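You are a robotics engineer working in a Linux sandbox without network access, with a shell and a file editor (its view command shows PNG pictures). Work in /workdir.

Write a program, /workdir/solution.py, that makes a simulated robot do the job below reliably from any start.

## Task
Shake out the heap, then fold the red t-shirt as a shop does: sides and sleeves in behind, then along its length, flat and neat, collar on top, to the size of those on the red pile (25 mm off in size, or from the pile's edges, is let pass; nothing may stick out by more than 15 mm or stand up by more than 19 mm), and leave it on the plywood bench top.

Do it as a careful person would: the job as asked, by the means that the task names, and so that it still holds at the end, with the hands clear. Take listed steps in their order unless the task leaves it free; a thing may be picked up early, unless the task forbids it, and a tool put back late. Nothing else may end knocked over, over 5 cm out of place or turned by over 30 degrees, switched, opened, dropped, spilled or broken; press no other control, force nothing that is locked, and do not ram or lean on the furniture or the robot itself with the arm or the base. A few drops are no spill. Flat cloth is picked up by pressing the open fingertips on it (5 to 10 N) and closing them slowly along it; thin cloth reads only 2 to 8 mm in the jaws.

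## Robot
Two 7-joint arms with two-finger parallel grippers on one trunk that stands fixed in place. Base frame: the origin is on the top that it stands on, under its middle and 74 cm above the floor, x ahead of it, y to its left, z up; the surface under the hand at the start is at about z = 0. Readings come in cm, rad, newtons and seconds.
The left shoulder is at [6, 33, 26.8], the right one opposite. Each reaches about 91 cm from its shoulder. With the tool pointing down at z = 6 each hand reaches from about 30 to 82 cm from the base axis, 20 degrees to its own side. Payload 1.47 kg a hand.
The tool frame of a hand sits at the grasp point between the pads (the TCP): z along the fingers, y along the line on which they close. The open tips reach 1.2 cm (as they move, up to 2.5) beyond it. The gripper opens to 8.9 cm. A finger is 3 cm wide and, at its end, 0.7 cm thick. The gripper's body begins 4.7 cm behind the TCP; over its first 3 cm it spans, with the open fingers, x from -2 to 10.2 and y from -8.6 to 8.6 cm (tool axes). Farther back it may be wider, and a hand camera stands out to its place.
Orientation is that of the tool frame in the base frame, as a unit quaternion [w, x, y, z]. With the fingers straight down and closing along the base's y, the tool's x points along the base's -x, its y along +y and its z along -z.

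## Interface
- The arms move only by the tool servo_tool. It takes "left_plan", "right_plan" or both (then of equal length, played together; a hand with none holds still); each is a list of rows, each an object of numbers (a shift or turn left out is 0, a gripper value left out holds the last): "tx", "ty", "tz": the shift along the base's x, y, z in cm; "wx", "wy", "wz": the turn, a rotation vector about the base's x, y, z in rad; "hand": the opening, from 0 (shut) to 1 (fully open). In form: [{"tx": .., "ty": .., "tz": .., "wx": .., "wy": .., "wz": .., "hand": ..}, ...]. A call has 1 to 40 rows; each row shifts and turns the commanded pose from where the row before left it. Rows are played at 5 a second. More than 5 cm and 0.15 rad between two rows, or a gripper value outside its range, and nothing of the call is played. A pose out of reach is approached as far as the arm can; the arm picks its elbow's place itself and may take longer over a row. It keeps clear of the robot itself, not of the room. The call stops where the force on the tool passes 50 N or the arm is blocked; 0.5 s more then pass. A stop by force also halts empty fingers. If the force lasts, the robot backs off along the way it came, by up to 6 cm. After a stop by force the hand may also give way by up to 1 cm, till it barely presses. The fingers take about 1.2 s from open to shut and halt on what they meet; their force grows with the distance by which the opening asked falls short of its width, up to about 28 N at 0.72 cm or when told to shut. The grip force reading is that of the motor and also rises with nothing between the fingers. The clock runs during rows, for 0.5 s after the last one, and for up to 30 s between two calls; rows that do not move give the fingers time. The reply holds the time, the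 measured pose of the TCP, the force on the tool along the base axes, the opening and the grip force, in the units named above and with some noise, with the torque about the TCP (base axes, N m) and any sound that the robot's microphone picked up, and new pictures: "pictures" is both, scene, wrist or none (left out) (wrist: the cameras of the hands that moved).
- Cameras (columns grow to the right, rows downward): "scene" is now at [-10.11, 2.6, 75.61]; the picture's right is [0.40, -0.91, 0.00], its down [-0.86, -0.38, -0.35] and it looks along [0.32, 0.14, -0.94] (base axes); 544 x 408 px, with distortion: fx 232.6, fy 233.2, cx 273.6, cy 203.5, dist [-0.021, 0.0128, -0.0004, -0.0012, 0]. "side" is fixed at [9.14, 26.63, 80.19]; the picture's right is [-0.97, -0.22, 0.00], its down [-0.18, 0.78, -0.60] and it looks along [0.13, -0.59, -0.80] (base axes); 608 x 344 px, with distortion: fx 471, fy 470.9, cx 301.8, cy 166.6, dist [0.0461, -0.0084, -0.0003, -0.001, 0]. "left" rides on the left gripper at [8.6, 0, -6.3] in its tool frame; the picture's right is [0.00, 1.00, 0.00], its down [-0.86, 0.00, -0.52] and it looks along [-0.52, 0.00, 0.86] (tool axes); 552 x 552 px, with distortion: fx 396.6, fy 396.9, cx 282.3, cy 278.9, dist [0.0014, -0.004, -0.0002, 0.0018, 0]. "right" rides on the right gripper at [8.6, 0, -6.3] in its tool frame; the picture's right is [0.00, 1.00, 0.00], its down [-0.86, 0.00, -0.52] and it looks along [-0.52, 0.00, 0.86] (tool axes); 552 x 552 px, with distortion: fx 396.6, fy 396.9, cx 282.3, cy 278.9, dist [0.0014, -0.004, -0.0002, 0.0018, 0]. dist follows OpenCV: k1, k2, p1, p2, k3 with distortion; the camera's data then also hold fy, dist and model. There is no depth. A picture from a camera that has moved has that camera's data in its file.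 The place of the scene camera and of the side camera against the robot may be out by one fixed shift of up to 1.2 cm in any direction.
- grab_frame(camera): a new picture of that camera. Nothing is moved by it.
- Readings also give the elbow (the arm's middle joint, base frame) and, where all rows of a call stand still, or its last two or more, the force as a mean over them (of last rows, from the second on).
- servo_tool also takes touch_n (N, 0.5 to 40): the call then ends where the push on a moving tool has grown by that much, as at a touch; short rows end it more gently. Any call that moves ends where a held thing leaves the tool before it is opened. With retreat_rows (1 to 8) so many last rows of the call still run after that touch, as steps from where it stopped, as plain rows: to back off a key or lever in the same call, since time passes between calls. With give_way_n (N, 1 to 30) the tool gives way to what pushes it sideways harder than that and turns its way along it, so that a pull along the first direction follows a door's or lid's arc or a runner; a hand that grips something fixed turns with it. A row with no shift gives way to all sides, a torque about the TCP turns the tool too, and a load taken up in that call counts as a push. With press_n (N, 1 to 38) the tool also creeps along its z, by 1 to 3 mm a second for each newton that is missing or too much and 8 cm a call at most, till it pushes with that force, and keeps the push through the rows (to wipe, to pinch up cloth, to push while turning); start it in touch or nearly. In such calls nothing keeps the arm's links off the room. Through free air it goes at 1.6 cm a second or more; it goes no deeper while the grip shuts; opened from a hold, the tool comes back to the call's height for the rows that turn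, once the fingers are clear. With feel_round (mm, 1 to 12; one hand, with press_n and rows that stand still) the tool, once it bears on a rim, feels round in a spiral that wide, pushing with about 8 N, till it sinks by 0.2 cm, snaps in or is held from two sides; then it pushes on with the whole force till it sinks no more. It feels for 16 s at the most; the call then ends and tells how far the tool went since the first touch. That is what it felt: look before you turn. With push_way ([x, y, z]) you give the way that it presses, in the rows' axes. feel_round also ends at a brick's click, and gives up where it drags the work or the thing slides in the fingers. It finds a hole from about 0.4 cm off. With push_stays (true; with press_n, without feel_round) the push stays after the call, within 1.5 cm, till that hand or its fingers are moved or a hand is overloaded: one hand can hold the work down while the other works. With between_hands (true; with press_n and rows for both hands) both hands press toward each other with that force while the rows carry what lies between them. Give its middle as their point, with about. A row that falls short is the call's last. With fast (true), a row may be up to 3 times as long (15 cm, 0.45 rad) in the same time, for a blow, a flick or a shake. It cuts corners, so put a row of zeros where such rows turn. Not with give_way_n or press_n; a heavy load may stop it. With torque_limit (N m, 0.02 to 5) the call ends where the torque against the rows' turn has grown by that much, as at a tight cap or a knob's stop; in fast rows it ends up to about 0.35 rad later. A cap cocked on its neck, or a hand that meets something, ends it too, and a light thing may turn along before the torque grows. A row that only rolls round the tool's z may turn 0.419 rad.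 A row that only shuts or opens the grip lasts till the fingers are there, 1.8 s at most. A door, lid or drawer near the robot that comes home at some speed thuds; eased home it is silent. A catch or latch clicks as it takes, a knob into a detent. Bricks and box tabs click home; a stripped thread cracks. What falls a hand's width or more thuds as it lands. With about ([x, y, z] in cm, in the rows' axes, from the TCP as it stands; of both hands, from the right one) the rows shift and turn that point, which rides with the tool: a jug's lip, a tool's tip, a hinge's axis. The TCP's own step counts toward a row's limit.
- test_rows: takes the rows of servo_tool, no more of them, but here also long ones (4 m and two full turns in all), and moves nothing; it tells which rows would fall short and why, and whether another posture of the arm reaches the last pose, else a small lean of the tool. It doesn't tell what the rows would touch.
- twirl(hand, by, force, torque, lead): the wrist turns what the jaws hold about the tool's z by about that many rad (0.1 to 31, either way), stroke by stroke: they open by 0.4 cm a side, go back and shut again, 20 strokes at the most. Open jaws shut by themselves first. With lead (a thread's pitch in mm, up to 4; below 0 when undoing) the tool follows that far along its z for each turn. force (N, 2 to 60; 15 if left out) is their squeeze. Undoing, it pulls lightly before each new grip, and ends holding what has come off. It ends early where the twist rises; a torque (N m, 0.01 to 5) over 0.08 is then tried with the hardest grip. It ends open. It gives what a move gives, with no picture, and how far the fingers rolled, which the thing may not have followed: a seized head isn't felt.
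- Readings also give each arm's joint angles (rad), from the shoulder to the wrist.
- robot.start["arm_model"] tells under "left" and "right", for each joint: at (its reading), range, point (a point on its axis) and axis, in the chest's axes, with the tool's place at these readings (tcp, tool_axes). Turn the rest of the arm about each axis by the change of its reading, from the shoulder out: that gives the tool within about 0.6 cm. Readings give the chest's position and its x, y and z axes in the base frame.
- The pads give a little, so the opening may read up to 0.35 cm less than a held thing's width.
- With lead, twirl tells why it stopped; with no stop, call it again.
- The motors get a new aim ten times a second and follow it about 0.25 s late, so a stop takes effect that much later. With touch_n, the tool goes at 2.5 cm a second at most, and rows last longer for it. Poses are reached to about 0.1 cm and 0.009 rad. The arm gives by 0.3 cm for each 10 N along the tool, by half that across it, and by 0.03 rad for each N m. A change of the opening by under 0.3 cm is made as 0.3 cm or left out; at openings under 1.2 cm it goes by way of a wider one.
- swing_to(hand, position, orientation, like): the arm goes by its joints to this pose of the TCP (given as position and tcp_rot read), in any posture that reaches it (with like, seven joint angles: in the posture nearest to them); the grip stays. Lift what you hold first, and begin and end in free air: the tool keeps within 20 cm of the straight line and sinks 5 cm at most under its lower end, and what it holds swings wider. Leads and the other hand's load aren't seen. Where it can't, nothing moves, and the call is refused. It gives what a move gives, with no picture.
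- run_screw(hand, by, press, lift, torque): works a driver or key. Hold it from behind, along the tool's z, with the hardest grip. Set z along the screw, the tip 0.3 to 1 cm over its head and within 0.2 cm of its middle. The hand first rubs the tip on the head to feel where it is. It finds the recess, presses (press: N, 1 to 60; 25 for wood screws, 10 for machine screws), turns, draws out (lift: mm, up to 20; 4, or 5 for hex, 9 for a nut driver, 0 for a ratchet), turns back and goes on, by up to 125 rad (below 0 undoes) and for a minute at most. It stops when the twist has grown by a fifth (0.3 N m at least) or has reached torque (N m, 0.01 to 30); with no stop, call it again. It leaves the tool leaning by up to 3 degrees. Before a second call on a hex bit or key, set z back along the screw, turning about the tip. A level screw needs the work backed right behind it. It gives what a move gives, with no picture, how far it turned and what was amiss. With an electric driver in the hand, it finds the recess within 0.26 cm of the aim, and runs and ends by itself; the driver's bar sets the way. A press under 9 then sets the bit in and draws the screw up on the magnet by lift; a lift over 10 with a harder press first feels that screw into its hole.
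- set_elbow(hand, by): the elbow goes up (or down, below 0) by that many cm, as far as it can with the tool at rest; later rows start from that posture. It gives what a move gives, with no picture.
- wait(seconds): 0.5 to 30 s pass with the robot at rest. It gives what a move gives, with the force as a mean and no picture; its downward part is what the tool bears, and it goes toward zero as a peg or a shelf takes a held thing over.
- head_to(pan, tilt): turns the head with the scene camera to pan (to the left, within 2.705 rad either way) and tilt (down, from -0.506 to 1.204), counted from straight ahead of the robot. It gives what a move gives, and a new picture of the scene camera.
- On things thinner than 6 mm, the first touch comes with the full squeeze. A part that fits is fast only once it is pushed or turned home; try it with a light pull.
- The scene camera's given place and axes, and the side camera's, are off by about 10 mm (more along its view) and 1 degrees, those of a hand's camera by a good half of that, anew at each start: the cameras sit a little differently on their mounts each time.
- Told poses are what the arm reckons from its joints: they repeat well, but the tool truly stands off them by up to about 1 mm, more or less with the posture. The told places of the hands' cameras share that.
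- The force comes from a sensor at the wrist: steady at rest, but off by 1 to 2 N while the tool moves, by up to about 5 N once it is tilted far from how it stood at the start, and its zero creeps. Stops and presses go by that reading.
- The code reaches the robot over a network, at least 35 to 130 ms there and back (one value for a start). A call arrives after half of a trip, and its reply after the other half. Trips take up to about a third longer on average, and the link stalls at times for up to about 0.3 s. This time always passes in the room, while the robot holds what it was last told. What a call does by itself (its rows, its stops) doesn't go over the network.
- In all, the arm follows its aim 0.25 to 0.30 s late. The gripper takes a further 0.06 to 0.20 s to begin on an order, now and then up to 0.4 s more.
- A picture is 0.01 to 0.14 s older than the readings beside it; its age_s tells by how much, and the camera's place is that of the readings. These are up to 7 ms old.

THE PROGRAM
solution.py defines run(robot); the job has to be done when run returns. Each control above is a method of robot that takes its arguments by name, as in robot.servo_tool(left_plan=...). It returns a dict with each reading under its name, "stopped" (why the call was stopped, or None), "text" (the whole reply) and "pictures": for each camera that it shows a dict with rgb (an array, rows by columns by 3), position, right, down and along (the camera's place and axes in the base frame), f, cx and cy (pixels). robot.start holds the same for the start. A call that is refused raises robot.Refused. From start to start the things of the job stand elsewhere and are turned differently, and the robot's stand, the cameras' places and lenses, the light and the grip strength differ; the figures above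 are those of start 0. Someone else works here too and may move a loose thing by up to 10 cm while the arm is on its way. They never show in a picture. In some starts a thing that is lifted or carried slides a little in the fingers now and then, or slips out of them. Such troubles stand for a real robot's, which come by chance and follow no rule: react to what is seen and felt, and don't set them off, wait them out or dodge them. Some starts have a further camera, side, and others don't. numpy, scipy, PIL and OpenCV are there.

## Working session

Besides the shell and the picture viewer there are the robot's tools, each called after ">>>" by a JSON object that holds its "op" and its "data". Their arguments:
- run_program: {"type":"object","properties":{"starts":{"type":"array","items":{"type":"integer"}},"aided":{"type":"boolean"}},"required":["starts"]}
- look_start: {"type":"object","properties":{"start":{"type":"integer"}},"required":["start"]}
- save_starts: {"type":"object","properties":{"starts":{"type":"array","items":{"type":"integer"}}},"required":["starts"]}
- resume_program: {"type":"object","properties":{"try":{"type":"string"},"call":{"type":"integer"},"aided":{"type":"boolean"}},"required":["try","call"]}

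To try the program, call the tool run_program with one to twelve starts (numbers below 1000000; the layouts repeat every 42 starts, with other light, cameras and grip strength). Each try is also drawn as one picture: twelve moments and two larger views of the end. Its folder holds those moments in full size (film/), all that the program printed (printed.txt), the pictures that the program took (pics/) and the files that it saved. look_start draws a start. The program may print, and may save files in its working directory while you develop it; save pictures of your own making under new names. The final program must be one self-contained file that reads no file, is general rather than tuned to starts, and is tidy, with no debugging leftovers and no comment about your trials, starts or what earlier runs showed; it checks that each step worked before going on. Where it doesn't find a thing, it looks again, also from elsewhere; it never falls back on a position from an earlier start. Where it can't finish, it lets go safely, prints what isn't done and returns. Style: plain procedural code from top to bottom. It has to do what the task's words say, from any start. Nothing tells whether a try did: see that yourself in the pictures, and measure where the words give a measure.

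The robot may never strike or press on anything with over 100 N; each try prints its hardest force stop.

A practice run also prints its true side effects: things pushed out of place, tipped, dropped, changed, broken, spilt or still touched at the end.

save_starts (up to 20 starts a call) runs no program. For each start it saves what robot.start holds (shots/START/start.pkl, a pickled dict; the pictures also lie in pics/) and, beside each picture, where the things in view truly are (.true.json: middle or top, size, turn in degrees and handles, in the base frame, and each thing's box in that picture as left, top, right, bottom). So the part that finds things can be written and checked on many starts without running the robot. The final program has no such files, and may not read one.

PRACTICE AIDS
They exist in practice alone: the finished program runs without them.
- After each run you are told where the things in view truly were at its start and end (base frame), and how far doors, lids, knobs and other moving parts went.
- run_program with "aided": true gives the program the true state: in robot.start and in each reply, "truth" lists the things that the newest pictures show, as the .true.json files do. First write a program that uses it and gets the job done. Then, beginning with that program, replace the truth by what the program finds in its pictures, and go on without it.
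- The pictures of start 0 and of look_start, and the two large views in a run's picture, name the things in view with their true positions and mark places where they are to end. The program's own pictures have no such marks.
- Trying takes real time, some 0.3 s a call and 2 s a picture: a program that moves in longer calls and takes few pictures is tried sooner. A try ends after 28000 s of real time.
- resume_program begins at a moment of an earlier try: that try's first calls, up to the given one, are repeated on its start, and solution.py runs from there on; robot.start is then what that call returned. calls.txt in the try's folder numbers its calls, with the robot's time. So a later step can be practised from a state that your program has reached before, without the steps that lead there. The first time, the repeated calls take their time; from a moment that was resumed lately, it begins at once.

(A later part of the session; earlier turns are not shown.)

```bash
cd /workdir; cat dev/p/5_cloth.py dev/p/6_main.py
```

```text
# ---------------------------------------------------------------- handling cloth

TIPS = np.array([0.0, 0.0, 2.4])   # where the fingers end, in the tool frame
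AHEAD, LEFT = np.eye(3)[:2]
ALONG, SQUARE, KEPT = 1.0, 1j, -1j   # how the jaws close, against the line between the hands; KEPT is square without a twist


def tips(hand):
    p, R = pose(hand)
    return p + R @ TIPS


def lead(keys, jaws=None):
    """Legs of one row each that lead the fingertips of both hands through keys. jaws may be ALONG, SQUARE or KEPT.

    A key holds a point by hand. It may hold "lean" (of the fingers), "step" (cm a row at the most) and "pause".
    """
    ways, dislikes, pauses = {hand: [tips(hand)] for hand in HANDS}, {hand: [] for hand in HANDS}, []
    for key in keys:
        count = int(max(np.linalg.norm(key[hand] - ways[hand][-1]) for hand in HANDS) / key.get("step", 7.5)) + 1
        for hand in HANDS:
            ways[hand] += list(np.linspace(ways[hand][-1], key[hand], count + 1)[1:])
        lines = flat(np.subtract(ways["left"], ways["right"]))
        for hand, line in product(HANDS, lines[-count:]):
            rating = (0.6 if "lean" in key else 0.3) * angle(FINGERS, solid(key.get("lean", 0j), -1.0)) + 40 * over(-CAMERA_SIDE[:, 2])
            if jaws == KEPT:
                rating += angle(JAW_LINE, solid(1j * line * np.sign((flat(pose(hand)[1][:, 1]) / lines[0]).imag)))
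            elif jaws:
                rating += 0.8 * off_line(JAW_LINE, solid(jaws * line))
            dislikes[hand].append(rating)
        pauses += [False] * (count - 1) + [key.get("pause", False)]
    legs = choose_poses({hand: ways[hand][1:] for hand in HANDS}, dislikes, TIPS, 120.0)
    return [dict(leg, step=14.0, pause=pause) for leg, pause in zip(legs, pauses)]


def level(span, place, height, line=1j, **more):
    """A key with both hands level, span apart; line is the direction from the right hand to the left."""
    return dict({hand: solid(place + 0.5 * SIDE[hand] * span * line, height) for hand in HANDS}, **more)


def release(away=0j):
    """Legs that open both hands and draw them off the cloth, first in the direction away, and then uncross the arms."""
    low = [hand for hand in HANDS if tips(hand)[2] < 15]
    legs = [dict({hand: shifted(hand, solid(1.7 * away)) for hand in low}, open=dict.fromkeys(HANDS, 3.5), rows=3, step=4.0),
            dict({hand: shifted(hand, solid(3.0 * away, 4.0) - 2 * pose(hand)[1][:, 2]) for hand in low}, step=4.0)]
    for hand in low:
        if SIDE[hand] * tips(hand)[1] < -12:
            legs.append({hand: easy_pose(hand, (tips(hand)[0] - 2.0, 5.0 * SIDE[hand], 20.0)), OTHER[hand]: shifted(OTHER[hand], 18 * UP)})
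    return legs


def look_down(robot, near, first=()):
    """Two pictures from above of the bench round near. The legs first are played beforehand."""
    eyes, dislikes = {}, {}
    for hand in HANDS:
        y = SIDE[hand] * np.clip(SIDE[hand] * near.imag + 16.0, 5.0, 52.0)
        eyes[hand] = [np.array([np.clip(near.real - 1.5, 34.0, 42.0), y, 68.0])]
        gaze = np.array([near.real, 0.8 * y + 0.2 * near.imag, 0.0]) - eyes[hand][0]
        dislikes[hand] = [6 * angle(GAZE, gaze) + 1.2 * angle(CAMERA_SIDE * [1, 1, 0], AHEAD)]
    return list(move(robot, *first, *choose_poses(eyes, dislikes, LENS), pictures="wrist").values())


def look_at(robot, hand, eye, target, first=()):
    """One hand's picture from eye of the bench round target. The legs first are played beforehand."""
    other = next((leg[OTHER[hand]] for leg in first[::-1] if OTHER[hand] in leg), pose(OTHER[hand]))
    station = options_at(hand, eye, 2 * angle(GAZE, solid(target) - eye) + 0.3 * off_line(JAW_LINE, LEFT), LENS, 300)
    pick = easiest_way(hand, [station], [posture(OTHER[hand], *other)[0]], 3.0)[0]
    return [move(robot, *first, {hand: (station["p"][pick], station["R"][pick])}, pictures="wrist")[hand]]


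def find_shirt(robot, near, away=0j):
    """Let go of the shirt and look at it, round near at first and then from elsewhere, until most of its rim is seen."""
    pictures, shirt = look_down(robot, near, release(away)), None
    for place in (28 + 1j * ROOM["middle"], 45 + 1j * (ROOM["middle"] + 30), 45 + 1j * (ROOM["middle"] - 30), None):
        shirt = shirt_in(pictures)
        if place is None or shirt and shirt["seen"] > 0.8:
            break
        pictures += look_down(robot, shirt["places"].mean() if shirt and len(pictures) == 2 else place)
    if not shirt:
        raise Mishap("the shirt was not seen")
    ROOM["shirt"] = shirt["places"]
    return shirt


def pinch_poses(grips, cameras=0j):
    """Poses for grips, and how awkward they are. grips gives, by hand, a place and the direction in which the jaws close.

    cameras is the side on which the hands' cameras should be, if that matters.
    """
    upright = 0.6 * angle(FINGERS, -UP) + 2000 * abs(JAW_LINE[:, 2]) + 200 * over(-0.3 - CAMERA_SIDE[:, 2]) + 150 * over(-CAMERA_SIDE @ solid(cameras))
    ways = {hand: [solid(place, 0.7)] for hand, (place, _) in grips.items()}
    dislikes = {hand: [upright + 1.5 * off_line(JAW_LINE, solid(jaws))] for hand, (_, jaws) in grips.items()}
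    poses = {hand: (p + 1.5 * np.clip(4 * R[2, 0], -1, 1) * R[:, 0], R) for hand, (p, R) in choose_poses(ways, dislikes, TIPS)[0].items()}
    costs, balls, _ = zip(*[strain(hand, *poses[hand]) for hand in grips])
    skew = sum(off_line(poses[hand][1][:, 1], solid(jaws)) + 0.3 * angle(poses[hand][1][:, 2], -UP) for hand, (_, jaws) in grips.items())
    return poses, sum(costs) + 0.03 * skew + (3 * into_each_other(*balls) if len(grips) == 2 else 0)


def pinch(robot, grips, opening=4.5, cameras=0j, clear=6.0):
    """Pick up cloth from the bench. The hands come in clear above it."""
    poses = pinch_poses(grips, cameras)[0]
    move(robot, dict({hand: (p + clear * UP, R) for hand, (p, R) in poses.items()}, open=dict.fromkeys(grips, opening)),
         dict({hand: (p + 2.5 * UP, R) for hand, (p, R) in poses.items()}, step=4.0), dict(poses, step=2.0))
    if any(np.linalg.norm(pose(hand)[0] - p) > 1.5 for hand, (p, _) in poses.items()):
        raise Mishap("a hand did not get down to the shirt")
    closing = [{"open": dict.fromkeys(grips, width)} for width in (0.0, 0.8, 0.0)]   # the second closing firms the grip
    move(robot, {"rows": 2}, *closing, {}, press_n=7.0, push_way=[0, 0, -1])
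    if not all(map(holds, grips)):
        raise Mishap("the fingers did not catch the shirt")


def across_edge(tip, inward):
    """The grip that pinches up a ridge from a point of the rim inward."""
    return tip + 2.6 * inward, 1j * inward


def take_trailing(robot, hand, eye, target, first, grip_on):
    """Play the legs first, look from eye at the part of the shirt that trails on the bench, and pinch it where grip_on says."""
    for _ in range(3):
        shirt, first = shirt_in(look_at(robot, hand, eye, target, first)), []
        if not shirt:
            eye, target = eye + 8 * UP, 0.6 * target + 0.4 * flat(tips(OTHER[hand]))
            continue
        try:
            pinch(robot, {hand: grip_on(shirt)})
            log_grip(hand)  # DEV
            return
        except Mishap as mishap:
            print("Trying again:", mishap)
            first = [{"open": {hand: 3.5}, "rows": 3}, {hand: shifted(hand, 9 * UP), "step": 4.5}]
    raise Mishap("the shirt's end was not caught")


def carry(robot, keys, jaws):
    """Lead the shirt through keys; at each pause and at the end, check that both hands still hold it."""
    legs = lead(keys, jaws)
    ends = [k + 1 for k, leg in enumerate(legs) if leg["pause"] or leg is legs[-1]]
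    for first, end in zip([0] + ends, ends):
        move(robot, *legs[first:end], pictures=DEV.get('pics', 'none'))
        if not all(map(holds, HANDS)):
            raise Mishap("the shirt slipped out of a hand")


def hands_apart():
    return np.linalg.norm(tips("left") - tips("right"))


def draw_taut(robot, most, pull):
    """Move the hands apart, by most at the most, until the shirt pulls harder by pull newtons. Gives how far apart they are then."""
    move(robot, dict({hand: shifted(hand, most / 2 * SIDE[hand] * LEFT) for hand in HANDS}, step=0.5), touch_n=pull)
    log('  length', round(hands_apart(), 1), [NOW[h + '_wrist_force'][1] for h in HANDS])  # DEV
    return hands_apart()


def shake(robot, span, place, height, jaws, first=()):
    """Shake the shirt in both hands, span apart. Then bring it gently to a place and height, and draw it taut there."""
    jerks = [level(span - by, 39.0 + 1j * place.imag, max(height + 5.0, 62.0) - drop, step=step)
             for by, drop, step in ((2, 0, 7.5), (7, 10, 14), (1, 0, 14), (7, 10, 14), (2, 0, 14))]
    carry(robot, [*first, *jerks, level(span - 2.0, place, height, step=3.5)], jaws)
    draw_taut(robot, min(14.0, 84.0 - span), 4.5)


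def lay(robot, jaws, end, last=1.7):
    """Lay the shirt, from where it hangs, away from the robot as far as end. There the hands sink to the height last."""
    span, (x, y, z) = hands_apart(), (tips("left") + tips("right")) / 2
    stops = [(0.0, x + 1.5, z - 5.0), (0.5, end, max(z - 2.0 - end + x, 4.0)), (2.5, end, last)]
    carry(robot, [level(span - slack, ahead + 1j * y, height) for slack, ahead, height in stops], jaws)
    return end - 24.0 + 1j * y


def put_down(robot):
    """Bring down whatever hangs from the hands, so that it can be let go."""
    if any(holds(hand) and tips(hand)[2] > 25 for hand in HANDS):
        place = {hand: 40.0 + 1j * (ROOM["middle"] + 20.0 * SIDE[hand]) for hand in HANDS}
        move(robot, *lead([{hand: solid(place[hand], 14.0 if holds(hand) else 40.0) for hand in HANDS}]))


# ---------------------------------------------------------------- shaking out

def pick_up(robot, shirt, headings):
    """Take a part of the shirt that sticks out far toward one of the headings and that a hand gets at easily. Gives that hand."""
    choices = []
    for heading in np.radians(headings):
        tip, inward = corner_of(shirt, np.exp(1j * heading))
        bulk = (abs(shirt["places"] - tip) < 7.0).sum() / 16 + sum(over(40 - 6 * abs(tip - missed)) for missed in ROOM["missed"])
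        for hand in HANDS:
            point = solid(tip + 3.0 * inward, 3.0)
            cost = strain(hand, *easy_pose(hand, point))[0] + 0.2 * over(25 - point[0])
            choices.append((bulk + 10 * cost + 0.2 * np.linalg.norm(point - shoulder_of(hand)), hand, tip, inward))
    _, hand, tip, inward = min(choices, key=lambda choice: choice[0])
    ROOM["missed"].append(tip)
    pinch(robot, {hand: across_edge(tip, inward)}, 6.0, clear=10.0)
    ROOM["missed"].clear()
    log_grip(hand)  # DEV
    return hand


def take_lowest(robot, holder):
    """Let the shirt hang from one hand, trail its lowest end onto the bench and take that with the other hand.

    Gives about how much cloth there is between the hands.
    """
    hand, side = OTHER[holder], SIDE[holder]
    start = (25.0 if ROOM["open_ahead"] else 27.0) + 1j * between(-17.0 * side, ROOM["free"], 16.0)
    end = min(56.0, ROOM["lay_end"] - 1.5) + 1j * between(start.imag + 42.0 * side, ROOM["free"], 6.0)
    travel = end - start
    way = [solid(0.5 * (flat(tips(holder)) + start), max(45.0, tips(holder)[2]))] + [solid(start, z) for z in (88.0, 81.0, 86.0, 82.0)]
    way += [solid(start + 0.7 * travel, 82.0 - 0.62 * abs(travel)), solid(end, 81.0 - abs(travel))]
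    aside = solid(45.0 + 1j * (start.imag - 34.0 * side), 40.0)
    first = [{"open": {hand: 3.5}, "rows": 3 if holds(hand) else 1}] + lead([{holder: point, hand: aside} for point in way])
    near = start + 10 * travel / abs(travel)
    take_trailing(robot, hand, solid(near + 8.0 - 9j * side, 54.0), near + 4.0, first, lambda shirt: across_edge(*corner_of(shirt, -travel)))
    return abs(end - flat(tips(hand))) + tips(holder)[2]


def shake_by_ends(robot, holder):
    """Get the hanging shirt into the hands by two ends that are far apart, shake it and lay it down. Gives how it lies then."""
    y, span = between(0.0, ROOM["free"], 38.0), np.clip(take_lowest(robot, holder) - 16.0, 43.0, 60.0)
    move(robot, *lead([level(span, 40.0 + 1j * y, 60.0), level(span + 16.0, 40.0 + 1j * y, 60.0, step=99.0)], SQUARE)[:-1])
    span = draw_taut(robot, min(39.0, 80.0 - span), 2.5)
    shake(robot, span, NEAR + 1j * y, np.clip(112.0 - 0.9 * span, 48.0, 61.0), SQUARE)
    return find_shirt(robot, lay(robot, SQUARE, ROOM["lay_end"]))


def shake_by_hem(robot, grips):
    """Shake the shirt by both corners of its hem and lay it down, shoulders first. Gives how it lies then."""
    pinch(robot, grips)
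    shake(robot, max(hands_apart(), 42.0), NEAR + 1j * between(0.0, ROOM["free"], 28.0), 70.0, SQUARE)
    return find_shirt(robot, lay(robot, SQUARE, ROOM["lay_end"]))


def grips_on(shirt, places):
    """Grips for both hands on the rim at two places; None if there are no places or the hands cannot get at them."""
    if places is None:
        return None
    choices = [{hand: across_edge(*edge_at(shirt, place)) for hand, place in zip(HANDS, places[::order])} for order in (1, -1)]
    costs = [pinch_poses(grips)[1] + 0.2 * over(2.0 - (grips["left"][0] - grips["right"][0]).imag) for grips in choices]
    log('  shoulders' , np.round(costs, 1), np.round(places))  # DEV
    return choices[np.argmin(costs)] if min(costs) < 9.0 else None


def shake_out(robot):
    """Shake the shirt out until it lies with its shoulders open and within reach. Gives the grips on them."""
    holder = OTHER[pick_up(robot, find_shirt(robot, ROOM["shirt"].mean()), range(0, 360, 20))]
    take_lowest(robot, OTHER[holder])
    shirt, hem = shake_by_ends(robot, holder), None
    for _ in range(5):
        grips = grips_on(shirt, read_shoulders(shirt))
        if grips:
            return grips
        if NOW['clock'] > DEV.get('cap', 9999): break  # DEV
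        hem = None if hem else grips_on(shirt, read_hem(shirt))
        shirt = shake_by_hem(robot, hem) if hem else shake_by_ends(robot, pick_up(robot, shirt, range(140, 221, 20)))
    raise Mishap("the shoulders were not found")


# ---------------------------------------------------------------- spreading

def lay_spread(robot, jaws):
    """Lay the shirt, which hangs by one side, across the bench. Gives how it lies then."""
    held = tips(ROOM["collar"])[1]
    return read_spread(find_shirt(robot, lay(robot, jaws, ROOM["lay_end"])), held)


def spread(robot, grips):
    """Shake the shirt by its shoulders, change one hand to the hem's corner below the other, and lay the shirt across the bench."""
    hand, side = OTHER[ROOM["collar"]], SIDE[ROOM["collar"]]
    y = between(-12.0 * side, ROOM["free"], 22.0)
    pinch(robot, grips)
    shake(robot, max(hands_apart(), 38.0), NEAR + 1j * y, 65.0, ALONG)
    lay(robot, ALONG, 56.0, 31.0)
    take_trailing(robot, hand, solid(28.0 + 1j * y, 42.0), 30.0 + 1j * (y + 15.0 * side), [{"open": {hand: 3.5}, "rows": 3}],
                  lambda shirt: across_edge(*corner_of(shirt, -1.0 + 0.8j * side)))
    shake(robot, 56.0, NEAREST + 1j * ROOM["middle"], 58.0, SQUARE)
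    return lay_spread(robot, SQUARE)


def lift_by_fold(robot, fold, x, height):
    """Pinch both ends of the near side's fold, lift the shirt, shake it and let it hang at x from that height."""
    collar, across = ROOM["collar"], 1j * np.exp(1j * np.angle(fold["shoulder"] - fold["hem"]))
    pinch(robot, {collar: (fold["shoulder"], across), OTHER[collar]: (fold["hem"], across)})
    span, y = hands_apart(), 1j * ROOM["middle"]
    shake(robot, span + 2.5, x + y, height, KEPT, [level(span + 0.5, 35.0 + y, 25.0)])


# ---------------------------------------------------------------- folding

def lay_strip(robot, fold):
    """Lift the shirt, front up, by its near fold, and lay it forth and back, so that both sides and sleeves go beneath."""
    far = min(ROOM["lay_end"] - 1.0, 57.0) + 1j * ROOM["middle"]
    lift_by_fold(robot, fold, far.real - 22.0, 59.0)
    span, widths = hands_apart(), {hand: ROOM["size"][1] + 0.1 - TAPER * (hand != ROOM["collar"]) for hand in HANDS}
    keys = [level(span, far - 22.0, 52.0)]
    for back, up in ((0.0, 1.0), (0.35, 0.75), (0.65, 0.47), (0.93, 0.12), (1.0, 0.0)):
        apart = span - 2.0 * back ** 3
        points = {hand: solid(far + 0.5j * SIDE[hand] * apart - back * (width + 0.3), 1.7 + up * (width - 1.7)) for hand, width in widths.items()}
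        keys.append(dict(points, lean=0.6 * back, step=4.0) if back else dict(points, step=5.0, pause=True))
    carry(robot, keys, KEPT)
    return measure(find_shirt(robot, far - 14.0, -1.0))


def fold_sides(robot, fold):
    """Turn the spread shirt over until it lies ready, and fold it into a neat strip. Gives that strip."""
    for _ in range(6):
        if fold["ready"]:
            strip = lay_strip(robot, fold)
            amiss = faults(strip, LENGTH - 1.0, ROOM["size"][1] - TAPER / 2, (2.0, 2.4))
            if not amiss:
                return strip
            print("Folding the sides again:", amiss)
            log('MISHAP', amiss)  # DEV
            near = strip["middle"] + 1j * SIDE[ROOM["collar"]] * strip["along"] * (strip["width"] / 2 - 2.5)
            fold = {"shoulder": near + strip["along"] * (strip["length"] / 2 - 6.0), "hem": near - strip["along"] * (strip["length"] / 2 - 2.5)}
        if NOW['clock'] > DEV.get('cap', 9999) + 20: break  # DEV
        lift_by_fold(robot, fold, NEAREST, 50.0)
        fold = lay_spread(robot, KEPT)
    raise Mishap("the sides did not fold in neatly")


def edge_grips(folded, place, near):
    """Grips on both long edges of the folded shirt, level with place; near is the hand on the robot's side."""
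    outward = -1j * SIDE[ROOM["collar"]] * folded["along"] * (folded["width"] / 2 - 2.2)
    return {near: (place - outward, folded["along"]), OTHER[near]: (place + outward, folded["along"])}


def fold_length(robot, strip):
    """Lift the strip a little where it is to fold, and draw that fold on over the hem, so that the hem's half rolls in beneath."""
    along, side, length = strip["along"], SIDE[ROOM["collar"]], ROOM["size"][0] - 0.8
    fold = strip["middle"] + along * (strip["length"] / 2 - length)
    travel = side * (fold.imag - between(fold.imag - 33.0 * side, ROOM["last"], 0.0))
    back, near = max(5.0, 45.0 - travel), HANDS[int(fold.imag - side * travel / 2 > 0)]
    log('  length fold', near, np.round(fold, 1), round(travel, 1), round(back, 1))  # DEV
    pinch(robot, edge_grips(strip, fold, near), 3.6, cameras=1.0)
    line, fold = flat(tips("left") - tips("right")), flat(tips("left") + tips("right")) / 2
    stops = [(-0.65 * back, 11.0), (-back, 12.0), (travel - 33.0, 13.0), (travel - 23.0, 19.0), (travel - 19.0, 19.0), (travel - 4.0, 4.5), (travel, 2.4)]
    carry(robot, [level(abs(line) + 1.0, fold - by * along, z, line / abs(line), lean=0.6 * along * (z < 5), step=9.0) for by, z in stops], KEPT)
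    return measure(find_shirt(robot, fold - (travel - length / 2) * along, -0.6 * along))


def look_at_relief(robot, hand, folded):
    """The relief of the folded shirt, from four pictures by one hand's camera."""
    eye = solid(folded["middle"] + 6j * SIDE[hand], 48.0)
    p, R = choose_pose(hand, eye, 6 * angle(GAZE, -UP) + 1.2 * off_line(JAW_LINE, solid(folded["along"])), LENS)
    move(robot, {hand: (p, R), OTHER[hand]: rest_pose(OTHER[hand]), "open": {hand: 0.0}})
    shifts = np.array([[0, 0, 0], [5, 3, 0], [0, 9, 0], [5, 12, 0]]) * [1, -SIDE[hand], 1]
    return relief([move(robot, {hand: (p + shift, R)}, {}, pictures="wrist")[hand] for shift in shifts], folded)


def pat_flat(robot, folded):
    """Pat the folded shirt down wherever it stands highest, and measure it again."""
    hand = HANDS[int(folded["middle"].imag < 0)]
    for rounds_left in (3, 2, 1, 0):
        places, heights = look_at_relief(robot, hand, folded)
        usual, top = np.percentile(heights, [50, 99])
        log('  relief', np.percentile(heights, [10, 25, 50, 75, 90, 99, 100]))  # DEV
        if top < min(usual + 1.4, 3.6) or not rounds_left:
            break
        bumps, legs = [], []
        while len(bumps) < 8 and heights.max() > min(usual + 0.8, 3.0):
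            bumps.append(places[heights.argmax()])
            heights = heights * (abs(places - bumps[-1]) > 4.0)
        log('  pats', np.round(bumps))  # DEV
        for bump in sorted(bumps, key=lambda bump: np.angle((bump - folded["middle"]) / -folded["along"])):
            p, R = pinch_poses({hand: (bump, folded["along"])})[0][hand]
            legs += [{hand: (p + 5.5 * UP, R), "open": {hand: 2.5}}, {hand: (p - 0.2 * UP, R), "step": 3.0}, {}, {hand: (p + 5.5 * UP, R), "step": 6.0}]
        move(robot, *legs)
    return dict(measure(find_shirt(robot, folded["middle"])), bump=top - usual)


# ---------------------------------------------------------------- the job

def prepare(robot):
    """Look round, and make room for the shirt: the basket waits on the pile."""
    ROOM.update(arms=robot.start["arm_model"], missed=[], basket=None, low=np.array([-19.0, -60.0, -0.5]), high=np.array([66.0, 51.0, 200.0]),
                boxes={"trunk": np.array([[-12, -4, 0], [6, 4, 35.0]]), "neck": np.array([[-14, -4, 0], [2.5, 4, 80]])})
    for hand in sorted(HANDS, key=lambda hand: SIDE[hand] * pose(hand)[0][1]):
        swing(robot, hand, *rest_pose(hand))
    for height in (56.0, 62.0, 50.0):
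        try:
            survey(robot, height)
            break
        except Mishap as mishap:
            print("Looking again:", mishap)
            log('MISHAP', mishap)  # DEV
    else:
        raise Mishap("the things on the bench were not found")
    basket, pile = ROOM["basket"], ROOM["pile"]
    if basket:
        basket["home"] = basket["foot"] = basket["middle"]
        move_basket(robot, at_height(pile["middle"], pile["top"] + 1.0), 6.5)
        set_box("basket", basket["corners"] + (basket["foot"] - basket["middle"])[:2], basket["foot"][2] + basket["top"])
    del ROOM["boxes"]["shirt"]
    plan_work()


def fold_shirt(robot):
    """Shake the shirt out and fold it, anew if need be."""
    call(robot, 'head_to', pan=np.radians(0.4 * ROOM['middle']), tilt=0.8); DEV['pics'] = 'both'  # DEV
    for tries_left in range(7, -1, -1):
        try:
            put_down(robot)
            strip = fold_sides(robot, spread(robot, shake_out(robot)))
            amiss = faults(pat_flat(robot, fold_length(robot, strip)), *ROOM["size"], (2.2, 1.6))
            if amiss and DEV.get('cap'): log('MISHAP', amiss); return  # DEV
            if not amiss:
                return
            raise Mishap(amiss)
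        except Mishap as mishap:
            log('MISHAP', mishap)  # DEV
            if NOW['clock'] > DEV.get('cap', 9999): raise  # DEV
            if NOW["clock"] > PATIENCE or not tries_left:
                raise
            print("Starting again:", mishap)


def tidy_up(robot):
    """Let go of everything, put the basket back and take the hands away."""
    put_down(robot)
    move(robot, *release(), {hand: rest_pose(hand) for hand in HANDS})
    if ROOM["basket"]:
        ROOM["boxes"].pop("basket", None)
        set_box("shirt", solid(ROOM["shirt"]), 8.0, 1.0)
        move_basket(robot, ROOM["basket"]["home"], 3.0)
        move(robot, {hand: rest_pose(hand) for hand in HANDS})


def run(robot):
    robot = Logged(robot)  # DEV
    NOW.update(robot.start)
    try:
        prepare(robot)
        fold_shirt(robot)
        print("The t-shirt is folded.")
    except Mishap as mishap:
        print("Not done: the t-shirt is not folded as asked;", mishap)
    try:
        tidy_up(robot)
    except Mishap as mishap:
        print("Not done: the bench is not left as it was;", mishap)
```

```bash
cd /workdir; cat dev/p/1_arms.py dev/p/2_eyes.py
```

```text
# ---------------------------------------------------------------- choosing poses

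def tool_axes(yaw, tilt, roll):
    """The fingers lean by tilt toward the heading yaw; at roll 0 the camera is on that side."""
    angles = np.stack(np.broadcast_arrays(yaw, 180.0 - tilt, roll + 180.0), -1).reshape(-1, 3)
    return Rotation.from_euler("ZYZ", angles, degrees=True).as_matrix()


AXES = np.concatenate([tool_axes(np.arange(0, 360, 10), 0, 0),
                       tool_axes(*np.meshgrid(np.arange(0, 360, 15), np.r_[20, 13:105:13], np.arange(0, 360, 30)))])
CAMERA_SIDE, JAW_LINE, FINGERS = AXES[:, :, 0], AXES[:, :, 1], AXES[:, :, 2]
HAND_BALLS = np.array([[0, 0, -24.6], [0, 0, -18], [0, 0, -12], [-6, 0, -11], [10, 0, -8], [0, 5.3, -6], [0, -5.3, -6], [0, 0, -0.5]])
BALL_RADII = np.array([7.0, 7.5, 9.5, 7.5, 6.5, 6.0, 5.5, 5.0, 5.0, 3.0, 3.5, 3.3, 3.3, 1.5])


def shoulder_of(hand):
    return np.array([6.0, 33.0 * SIDE[hand], 26.8])


def arm_balls(hand, elbow, wrist, p, R):
    """The middles of balls that cover an arm, from the shoulder to the fingers."""
    upper = [shoulder_of(hand) + t * (elbow - shoulder_of(hand)) for t in (0.3, 0.65, 1)]
    lower = [elbow + t * (wrist - elbow) for t in (0.35, 0.7, 1)]
    return np.concatenate([np.stack(upper + lower, -2), p[..., None, :] + HAND_BALLS @ np.swapaxes(R, -1, -2)], -2)


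def into_walls(balls):
    radii = BALL_RADII[:, None]
    return (over(ROOM["low"] + radii - balls) + over(balls + radii - ROOM["high"])).max((-1, -2))


def into_things(balls):
    return sum(over(BALL_RADII - np.linalg.norm(over(low - balls) + over(balls - high), axis=-1))[..., 3:].max(-1)
               for low, high in ROOM["boxes"].values())


def into_each_other(balls, others):
    squares = dot(balls, balls)[..., None] - 2 * balls @ np.swapaxes(others, -1, -2) + dot(others, others)[..., None, :]
    gaps = np.sqrt(over(squares)) - BALL_RADII[:, None] - BALL_RADII
    return over(2.0 - gaps.min((-1, -2)))


def posture(hand, p, R):
    """For tool poses, with the elbow up: the arm's balls, the span from shoulder to wrist and the joint angles."""
    upper_arm, forearm = 29.77, 35.12
    along = R[..., 2]
    reach = p - 24.65 * along - shoulder_of(hand)
    fore, offset = unit(p - shoulder_of(hand)) - 0.5 * UP, 0.0
    for _ in range(8):
        offset = unit(offset + 2.0 * unit(fore - dot(fore, along)[..., None] * along))
        wrist = reach - 7.6 * offset
        span = np.linalg.norm(wrist, axis=-1)
        out = unit(wrist * [1, 1, 0])
        s = np.clip(span, 8.0, upper_arm + forearm - 0.04)
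        rise = np.arcsin(wrist[..., 2] / span) + np.arccos((upper_arm ** 2 + s * s - forearm ** 2) / (2 * upper_arm * s))
        pitch = rise - np.arccos((s * s - upper_arm ** 2 - forearm ** 2) / (2 * upper_arm * forearm)) - 0.2225
        fore = np.cos(pitch)[..., None] * out + np.sin(pitch)[..., None] * UP
    elbow = upper_arm * (np.cos(rise)[..., None] * out + np.sin(rise)[..., None] * UP)
    hinge, across = np.cross(along, offset), np.cross(out, UP)
    sense = -SIDE[hand]
    joints = np.stack([sense * np.arctan2(out[..., 1], out[..., 0]), 1.3935 - rise, 0 * rise, rise - pitch + 0.1775,
                       sense * np.arctan2(dot(np.cross(across, hinge), fore), dot(across, hinge)),
                       np.arccos(np.clip(dot(fore, along), -1, 1)),
                       sense * np.arctan2(dot(np.cross(offset, R[..., 0]), along), dot(offset, R[..., 0]))], -1)
    return arm_balls(hand, shoulder_of(hand) + elbow, shoulder_of(hand) + wrist, p, R), span, joints


def strain(hand, p, R):
    """How far tool poses go beyond the arm's easy range or into the room and its things; with their balls and joint angles."""
    balls, span, joints = posture(hand, p, R)
    cost = 4 * into_walls(balls) + into_things(balls) + 0.1 * over(span - 57.0) + 2 * over(span - 62.5) + over(21.0 - span)
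    elbow = balls[..., 2, :2]
    cost += 0.3 * over(-3.0 - elbow[..., 0]) + (over(ROOM["low"][:2] + 15.0 - elbow) + over(elbow + 14.0 - ROOM["high"][:2])).sum(-1)
    cost += 0.2 * over(24.0 - np.linalg.norm((balls[..., 5, :] - shoulder_of(hand))[..., :2], axis=-1))
    cost += 10 * (over(abs(joints[..., [0, 4, 6]]) - [2.2, 2.0, 2.5]).sum(-1) + over(abs(joints[..., 5] - 1.45) - 0.9))
    return cost, balls, joints


def options_at(hand, point, dislike, offset, count):
    """The best poses that bring the tool's point offset to point. dislike rates each of AXES, in degrees."""
    allowed = dislike < dislike.min() + 90
    R = AXES[allowed]
    p = np.asarray(point, float) - R @ np.asarray(offset, float)
    cost, balls, joints = strain(hand, p, R)
    cost = dislike[allowed] + 25 * cost + 3 * abs(joints[:, 6])
    best = np.argsort(cost)[:count]
    return {"p": p[best], "R": R[best], "cost": cost[best], "balls": balls[best], "joints": joints[best]}


def easiest_way(hand, stations, others, effort):
    """Which of the options to take at each station, for little strain and little joint travel, clear of the other arm."""
    before, total, links = posture(hand, *pose(hand))[2][None], np.zeros(1), []
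    before[0, 6] = NOW[hand + "_joint angles"][6]
    for station, other in zip(stations, others):
        joints = station["joints"]
        costs = total + effort * (dot(joints, joints)[:, None] - 2 * joints @ before.T + dot(before, before))
        links.append(costs.argmin(1))
        before, total = joints, costs.min(1) + station["cost"] + (0 if other is None else 25 * into_each_other(station["balls"], other))
    picks = [total.argmin()]
    for link in links[:0:-1]:
        picks.insert(0, link[picks[0]])
    return picks


def choose_poses(ways, dislikes, offset=(0, 0, 0), effort=3.0):
    """Legs that lead a point of each tool through the points of its way. dislikes holds, by hand, a rating for each point."""
    stations = {hand: [options_at(hand, *at, offset, 300) for at in zip(ways[hand], dislikes[hand])] for hand in ways}
    count = len(next(iter(ways.values())))
    balls = {hand: [None if hand in ways else posture(hand, *pose(hand))[0]] * count for hand in HANDS}
    legs = [{} for _ in range(count)]
    for hand in (list(ways) * 2)[:2 * len(ways) - 1]:
        for k, pick in enumerate(easiest_way(hand, stations[hand], balls[OTHER[hand]], effort)):
            legs[k][hand], balls[hand][k] = (stations[hand][k]["p"][pick], stations[hand][k]["R"][pick]), stations[hand][k]["balls"][pick]
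    return legs


def choose_pose(hand, point, dislike, offset=(0, 0, 0)):
    station = options_at(hand, point, dislike, offset, 100)
    pick = easiest_way(hand, [station], [None], 3.0)[0]
    return station["p"][pick], station["R"][pick]


def off_line(directions, line):
    return 90 - abs(90 - angle(directions, line))


def easy_pose(hand, point):
    """A pose with the fingers as far down as is easy and the camera on the side away from the shoulder."""
    out = unit((np.asarray(point) - shoulder_of(hand)) * [1, 1, 0])
    return choose_pose(hand, point, 0.5 * angle(FINGERS, -UP) + off_line(JAW_LINE, np.cross(out, UP)))


def rest_pose(hand):
    return easy_pose(hand, (43.0, 31.0 * SIDE[hand], 34.0))


# ---------------------------------------------------------------- moving

DETOURS = np.array([[0, 0, 0], [6, 0, 0], [13, 0, 0], [-7, 0, 0], [0, 0, 10], [4, 10, 0], [4, -10, 0]], float)


def call(robot, control, **arguments):
    try:
        NOW.update(getattr(robot, control)(**arguments))
    except robot.Refused as refusal:
        raise Mishap(f"{control} was refused: {refusal}")


def pose(hand):
    w, x, y, z = NOW[hand + "_tcp_rot"]
    return np.array(NOW[hand + "_position"], float), Rotation.from_quat([x, y, z, w]).as_matrix()


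def shifted(hand, by):
    p, R = pose(hand)
    return p + by, R


def holds(hand):
    return 0.1 < NOW[hand + "_grip_width"] < 2.5 and NOW[hand + "_grasp_force"] > 0.8


def turn_about(axis, angles):
    K = np.cross(np.eye(3), axis)
    return np.eye(3) + np.sin(angles)[..., None, None] * K + (1 - np.cos(angles))[..., None, None] * (K @ K)


def chain(hand, joints):
    """For rows of joint angles: the tool's pose, and a point on each joint's axis and that axis."""
    model = ROOM["arms"][hand]
    R, t = np.eye(3), np.zeros((len(joints), 3)) + NOW["chest position"]
    points, axes = [], []
    for point, axis, change in zip(np.array(model["point"]), unit(np.array(model["axis"])), (joints - model["at"]).T):
        points.append(t + R @ point)
        R = R @ turn_about(axis, change)
        axes.append(R @ axis)
        t = points[-1] - R @ point
    return t + R @ np.array(model["tcp"]), R @ np.transpose(model["tool_axes"]), np.stack(points, 1), np.stack(axes, 1)


def rehearse(hand, joints, p, R):
    """Follow paths as the arm's servo does. Gives, along each, the joint angles, the balls and the shortfall."""
    joints = np.tile(joints, (len(p), 1))
    low, high = np.transpose(ROOM["arms"][hand]["range"])
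    trace = []
    for k in range(p.shape[1]):
        for _ in range(2):
            tcp, axes_now, points, axes = chain(hand, joints)
            error = np.c_[p[:, k] - tcp, 15 * np.cross(axes_now, R[:, k], axis=1).sum(-1)]
            J = np.concatenate([np.cross(axes, tcp[:, None] - points), 30 * axes], -1)
            step = J @ np.linalg.solve(J.swapaxes(1, 2) @ J + np.eye(6), error[..., None])
            joints = np.clip(joints + np.clip(step[..., 0], -0.4, 0.4), low + 0.1, high - 0.03)
        trace.append((joints, arm_balls(hand, points[:, 3], points[:, 5], p[:, k], R[:, k]), np.linalg.norm(error, axis=1)))
    return [np.stack(item, 1) for item in zip(*trace)]


def route(start, goal, detour, long_way, n):
    """n + 1 poses from start to goal, bent aside by detour, the tool rolling the short or the long way round."""
    t = np.linspace(0, 1, n + 1)
    p = start[0] + np.outer(t, goal[0] - start[0]) + np.outer(4 * t * (1 - t), detour)
    fingers = start[1][:, 2], goal[1][:, 2]
    leaning = turn_about(unit(np.cross(*fingers)), t * np.radians(angle(*fingers))) @ start[1]
    rest = leaning[-1].T @ goal[1]
    roll = np.arctan2(rest[1, 0], rest[0, 0])
    return p, leaning @ turn_about(UP, t * (roll - long_way * np.copysign(2 * np.pi, roll)))


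def row_count(way, step):
    p, R = way
    turn = np.sqrt(((R[1:] - R[:-1]) ** 2).sum((1, 2)) / 2).max() * (len(p) - 1)
    return int(np.ceil(max(np.linalg.norm(np.diff(p, axis=0), axis=1).max() * (len(p) - 1) / step, turn / 0.33, 0.01) - 1e-6))


def plan_leg(at, joints, leg):
    """The rows of one leg for both hands, as far as they keep off the walls, and whether that is all the way.

    at and joints, the state before the leg, are brought up to date.
    """
    goal = {hand: leg.get(hand, at[hand]) for hand in HANDS}
    ways, traces, costs = {}, {}, {}
    for hand in HANDS:
        free = hand in leg and "step" not in leg
        rolls = (0, 1) if dot(at[hand][1][:, 0], goal[hand][1][:, 0]) < 0.5 else (0,)
        ways[hand] = [(detour, long_way) for detour in DETOURS[:None if free else 1] for long_way in rolls]
    n = 1 + max(row_count(route(at[hand], goal[hand], *ways[hand][-1], 12), 7.0) for hand in HANDS)
    for hand in HANDS:
        p, R = map(np.array, zip(*[route(at[hand], goal[hand], *way, n) for way in ways[hand]]))
        traces[hand] = _, balls, short = rehearse(hand, joints[hand], p[:, 1:], R[:, 1:])
        trouble = 6 * into_walls(balls) + into_things(balls) + over(short - 1.0) + 0.3 * over(-6.0 - balls[..., 2, 0])
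        costs[hand] = trouble.sum(1) + [0.06 * np.linalg.norm(detour) + long_way for detour, long_way in ways[hand]]
    clash = into_each_other(traces["left"][1][:, None], traces["right"][1][None]).sum(-1)
    total = costs["left"][:, None] + costs["right"] + clash
    best = dict(zip(HANDS, np.unravel_index(total.argmin(), total.shape)))
    n = max([leg.get("rows", 1)] + [row_count(route(at[hand], goal[hand], *ways[hand][best[hand]], 12), leg.get("step", 9.0)) for hand in HANDS])
    rows, clear = {}, n
    for hand in HANDS:
        depth = into_walls(traces[hand][1][best[hand]])
        log_plan(hand, depth, traces[hand][2][best[hand]], traces[hand][1][best[hand]], clash[best['left'], best['right']], ways[hand][best[hand]])  # DEV
        for k in np.flatnonzero((depth[1:] > 0.5) & (np.diff(depth) > 0.05)):
            clear = min(clear, k * n // len(depth))
        if clear < n: log('  ROOMLESS', _sys._getframe(2).f_code.co_name, _sys._getframe(3).f_code.co_name, hand, np.round(at[hand][0]), np.round(goal[hand][0]), depth.round(1), np.round(traces[hand][1][best[hand]][:, 2, 0]), into_walls(posture(hand, *goal[hand])[0]).round(1))  # DEV
        p, R = route(at[hand], goal[hand], *ways[hand][best[hand]], n)
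        steps = np.c_[np.diff(p, axis=0), Rotation.from_matrix(R[1:] @ R[:-1].swapaxes(1, 2)).as_rotvec()]
        rows[hand] = [dict(zip(("tx", "ty", "tz", "wx", "wy", "wz"), step)) for step in steps.tolist()]
        if hand in leg.get("open", {}):
            rows[hand][0]["hand"] = float(leg["open"][hand] / FULL_OPENING)
        at[hand], joints[hand] = goal[hand], traces[hand][0][best[hand], -1]
    return {hand: rows[hand][:clear] for hand in HANDS}, bool(clear == n)


def swing(robot, hand, p, R):
    """Swing an arm to a pose, into the posture with the elbow up and the wrist unwound."""
    x, y, z, w = Rotation.from_matrix(R).as_quat().tolist()
    call(robot, "swing_to", hand=hand, position=p.tolist(), orientation=[w, x, y, z], like=posture(hand, p, R)[2].tolist())


def raise_elbows(robot, slack):
    """Unwind the arms, and bring back up each elbow that has strayed by more than slack."""
    for hand in HANDS:
        if abs(NOW[hand + "_joint angles"][2]) > 1.1 and pose(hand)[0][2] > 20 and not holds(hand):
            swing(robot, hand, *pose(hand))
        sag = posture(hand, *pose(hand))[0][2] - NOW[hand + "_elbow"]
        if np.linalg.norm(sag) > slack and sag[2] > 0.13 * slack:
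            call(robot, "set_elbow", hand=hand, by=max(float(sag[2]), 1.0))


def play(robot, plans, pictures, options):
    count = max(map(len, plans.values()))
    for first in range(0, count, 40):
        part = {hand + "_plan": rows[first:first + 40] for hand, rows in plans.items()}
        fast = any(np.linalg.norm([row["tx"], row["ty"], row["tz"]]) > 4.99
                   or np.linalg.norm([row["wx"], row["wy"], row["wz"]]) > 0.149 for rows in part.values() for row in rows)
        call(robot, "servo_tool", **part, **options, fast=fast, pictures=pictures if first + 40 >= count else "none")
        if NOW["stopped"] and not ("touch_n" in options and "as much as was asked" in NOW["stopped"]):
            raise Mishap("a move " + NOW["stopped"].split(";")[0])


def move(robot, *legs, pictures="none", **options):
    """Play legs one after the other and return the new pictures.

    A leg holds a pose under each moving hand's name. It may hold "open" (the opening, by hand), "rows" (their least
    number) and "step" (cm a row; such a leg is kept straight).
    """
    moving = [hand for hand in HANDS if any(hand in leg or hand in leg.get("open", {}) for leg in legs)]
    for slack in (11.0, 2.0, 2.0, 2.0):
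        raise_elbows(robot, slack)
        at = {hand: pose(hand) for hand in HANDS}
        joints = {hand: np.array(NOW[hand + "_joint angles"]) for hand in HANDS}
        plans, clear = {hand: [] for hand in moving}, True
        while legs and clear:
            rows, clear = plan_leg(at, joints, legs[0])
            plans, legs = {hand: plans[hand] + rows[hand] for hand in moving}, legs[clear:]
        play(robot, plans, pictures if clear else "none", options)
        if clear or plans[moving[0]] and NOW["stopped"]:
            return {name: dict(picture, name=name, readings=dict(NOW, pictures=None)) for name, picture in NOW["pictures"].items()}
    raise Mishap("an arm has no room")

# ---------------------------------------------------------------- seeing

LENS = np.array([8.6, 0.0, -6.3])             # a hand camera's place in its tool frame
GAZE = AXES @ np.array([-0.33, 0.0, 0.94])    # the middle of what it sees ahead of the fingers


def view_pose(hand, eye, target):
    return choose_pose(hand, eye, 2 * angle(GAZE, np.subtract(target, eye)), LENS)


def camera_axes(picture):
    return np.array([picture["right"], picture["down"], picture["along"]], float)


def camera_matrix(picture):
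    return np.array([[picture["f"], 0, picture["cx"]], [0, picture.get("fy", picture["f"]), picture["cy"]], [0, 0, 1.0]])


def project(picture, points):
    seen = (np.asarray(points, float) - picture["position"]) @ camera_axes(picture).T
    x, y = (np.clip(seen[..., k] / np.maximum(seen[..., 2], 1e-3), -2, 2) for k in (0, 1))
    k1, k2, p1, p2, k3 = picture.get("dist", np.zeros(5))
    r2 = x * x + y * y
    gain = 1 + r2 * (k1 + r2 * (k2 + r2 * k3))
    bent = np.stack([x * gain + 2 * p1 * x * y + p2 * (r2 + 2 * x * x), y * gain + p1 * (r2 + 2 * y * y) + 2 * p2 * x * y], -1)
    K = camera_matrix(picture)
    return bent * [K[0, 0], K[1, 1]] + K[:2, 2]


def rays(picture, pixels):
    flat = cv2.undistortPoints(np.asarray(pixels, float).reshape(-1, 1, 2), camera_matrix(picture),
                               np.asarray(picture.get("dist", np.zeros(5)), float)).reshape(-1, 2)
    return unit(np.c_[flat, np.ones(len(flat))] @ camera_axes(picture))


def behind_robot(picture):
    """The pixels of a picture that the robot covers."""
    if "covered" in picture:
        return picture["covered"]
    covered = np.zeros(picture["rgb"].shape[:2], np.uint8)
    readings = picture["readings"]
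    balls = [((4.0 - 0.15 * z, 0.0, z), 4.5) for z in range(0, 60, 4)]
    for hand in HANDS:
        p, R, points, _ = chain(hand, np.array([readings[hand + "_joint angles"]]))
        arm = list(zip(arm_balls(hand, points[:, 3], points[:, 5], p, R)[0], np.minimum(BALL_RADII, 7.0) + 0.5))
        balls += [(at_height(shoulder_of(hand), z), 7.0) for z in range(2, 28, 5)] + (arm[:5] if hand == picture["name"] else arm)
    for middle, radius in balls:
        seen = camera_axes(picture) @ (np.asarray(middle) - picture["position"])
        if seen[2] > max(radius, 0.55 * np.linalg.norm(seen)):
            size = picture["f"] * radius / seen[2] * np.sqrt(np.linalg.norm(seen) / seen[2])
            cv2.circle(covered, project(picture, middle).astype(int).tolist(), int(size), 1, -1)
    if picture["name"] in HANDS:
        half = readings[picture["name"] + "_grip_width"] / 22
        side = np.array([[half + 0.10, 0.10], [half + 0.20, 0.45], [half + 0.38, 0.75]])
        outline = np.r_[side, side[::-1] * [-1, 1]] * picture["f"] + [picture["cx"], picture["cy"]]
        cv2.fillPoly(covered, [outline.astype(np.int32)], 1)
    picture["covered"] = covered > 0
    return picture["covered"]


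def log_colours(picture):
    if "colours" not in picture:
        picture["colours"] = np.log(cv2.GaussianBlur(picture["rgb"].astype(np.float32), (0, 0), 0.8) + 4)
    return picture["colours"]


def cleaned(mask, size=3):
    return cv2.morphologyEx(mask.astype(np.uint8), cv2.MORPH_OPEN, cv2.getStructuringElement(cv2.MORPH_ELLIPSE, (size, size)))


def red(picture):
    return cv2.morphologyEx(cleaned(log_colours(picture) @ [1, -1.55, 0.55] > 0.4), cv2.MORPH_CLOSE, np.ones((3, 3), np.uint8))


def warmth(picture):
    return cv2.blur(log_colours(picture) @ [1, -1.25, 0.25], (3, 3))


def grey(picture):
    return cleaned(warmth(picture) < ROOM["wood"][picture["name"]] - 0.075, 5)


def brightness(picture):
    return log_colours(picture) @ [0.6, 0.3, 0.1]


def grid(xs, ys, z):
    return np.stack(np.broadcast_arrays(np.asarray(xs, float)[:, None], np.asarray(ys, float), z), -1)


def sample(picture, values, points):
    """A picture's values at a grid of points in the room; NaN where a point is not in view."""
    uv = project(picture, points).astype(np.float32)
    values = np.where(behind_robot(picture), np.nan, values).astype(np.float32)
    return cv2.remap(values, uv[..., 0], uv[..., 1], cv2.INTER_LINEAR, borderValue=np.nan)


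def merged(pictures, quality, points):
    """The mean of a quality, such as red, over the pictures that show each point."""
    layers = np.array([sample(picture, quality(picture), points) for picture in pictures])
    count = np.isfinite(layers).sum(0)
    return np.where(count > 0, np.nansum(layers, 0) / np.maximum(count, 1), np.nan)


def blobs(mask, least):
    """The connected parts of a mask that have at least so many cells, the largest first."""
    count, labels, stats, _ = cv2.connectedComponentsWithStats(mask.astype(np.uint8), connectivity=4)
    return [labels == k for k in 1 + np.argsort(-stats[1:, 4]) if stats[k, 4] >= least]


def rectangle(points):
    """The smallest rectangle round level points: its middle, long axis, length, width and corners."""
    box = cv2.boxPoints(cv2.minAreaRect(np.asarray(points)[:, :2].astype(np.float32))).astype(float)
    long, short = sorted((box[1] - box[0], box[2] - box[1]), key=np.linalg.norm, reverse=True)
    return {"middle": at_height(box.mean(0), 0), "axis": at_height(unit(long), 0), "length": np.linalg.norm(long),
            "width": np.linalg.norm(short), "corners": box}


def set_box(name, points, top, margin=0.0):
    """Note something that the arms have to keep clear of."""
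    ROOM["boxes"][name] = at_height(points.min(0) - margin, -10.0), at_height(points.max(0) + margin, top)
```

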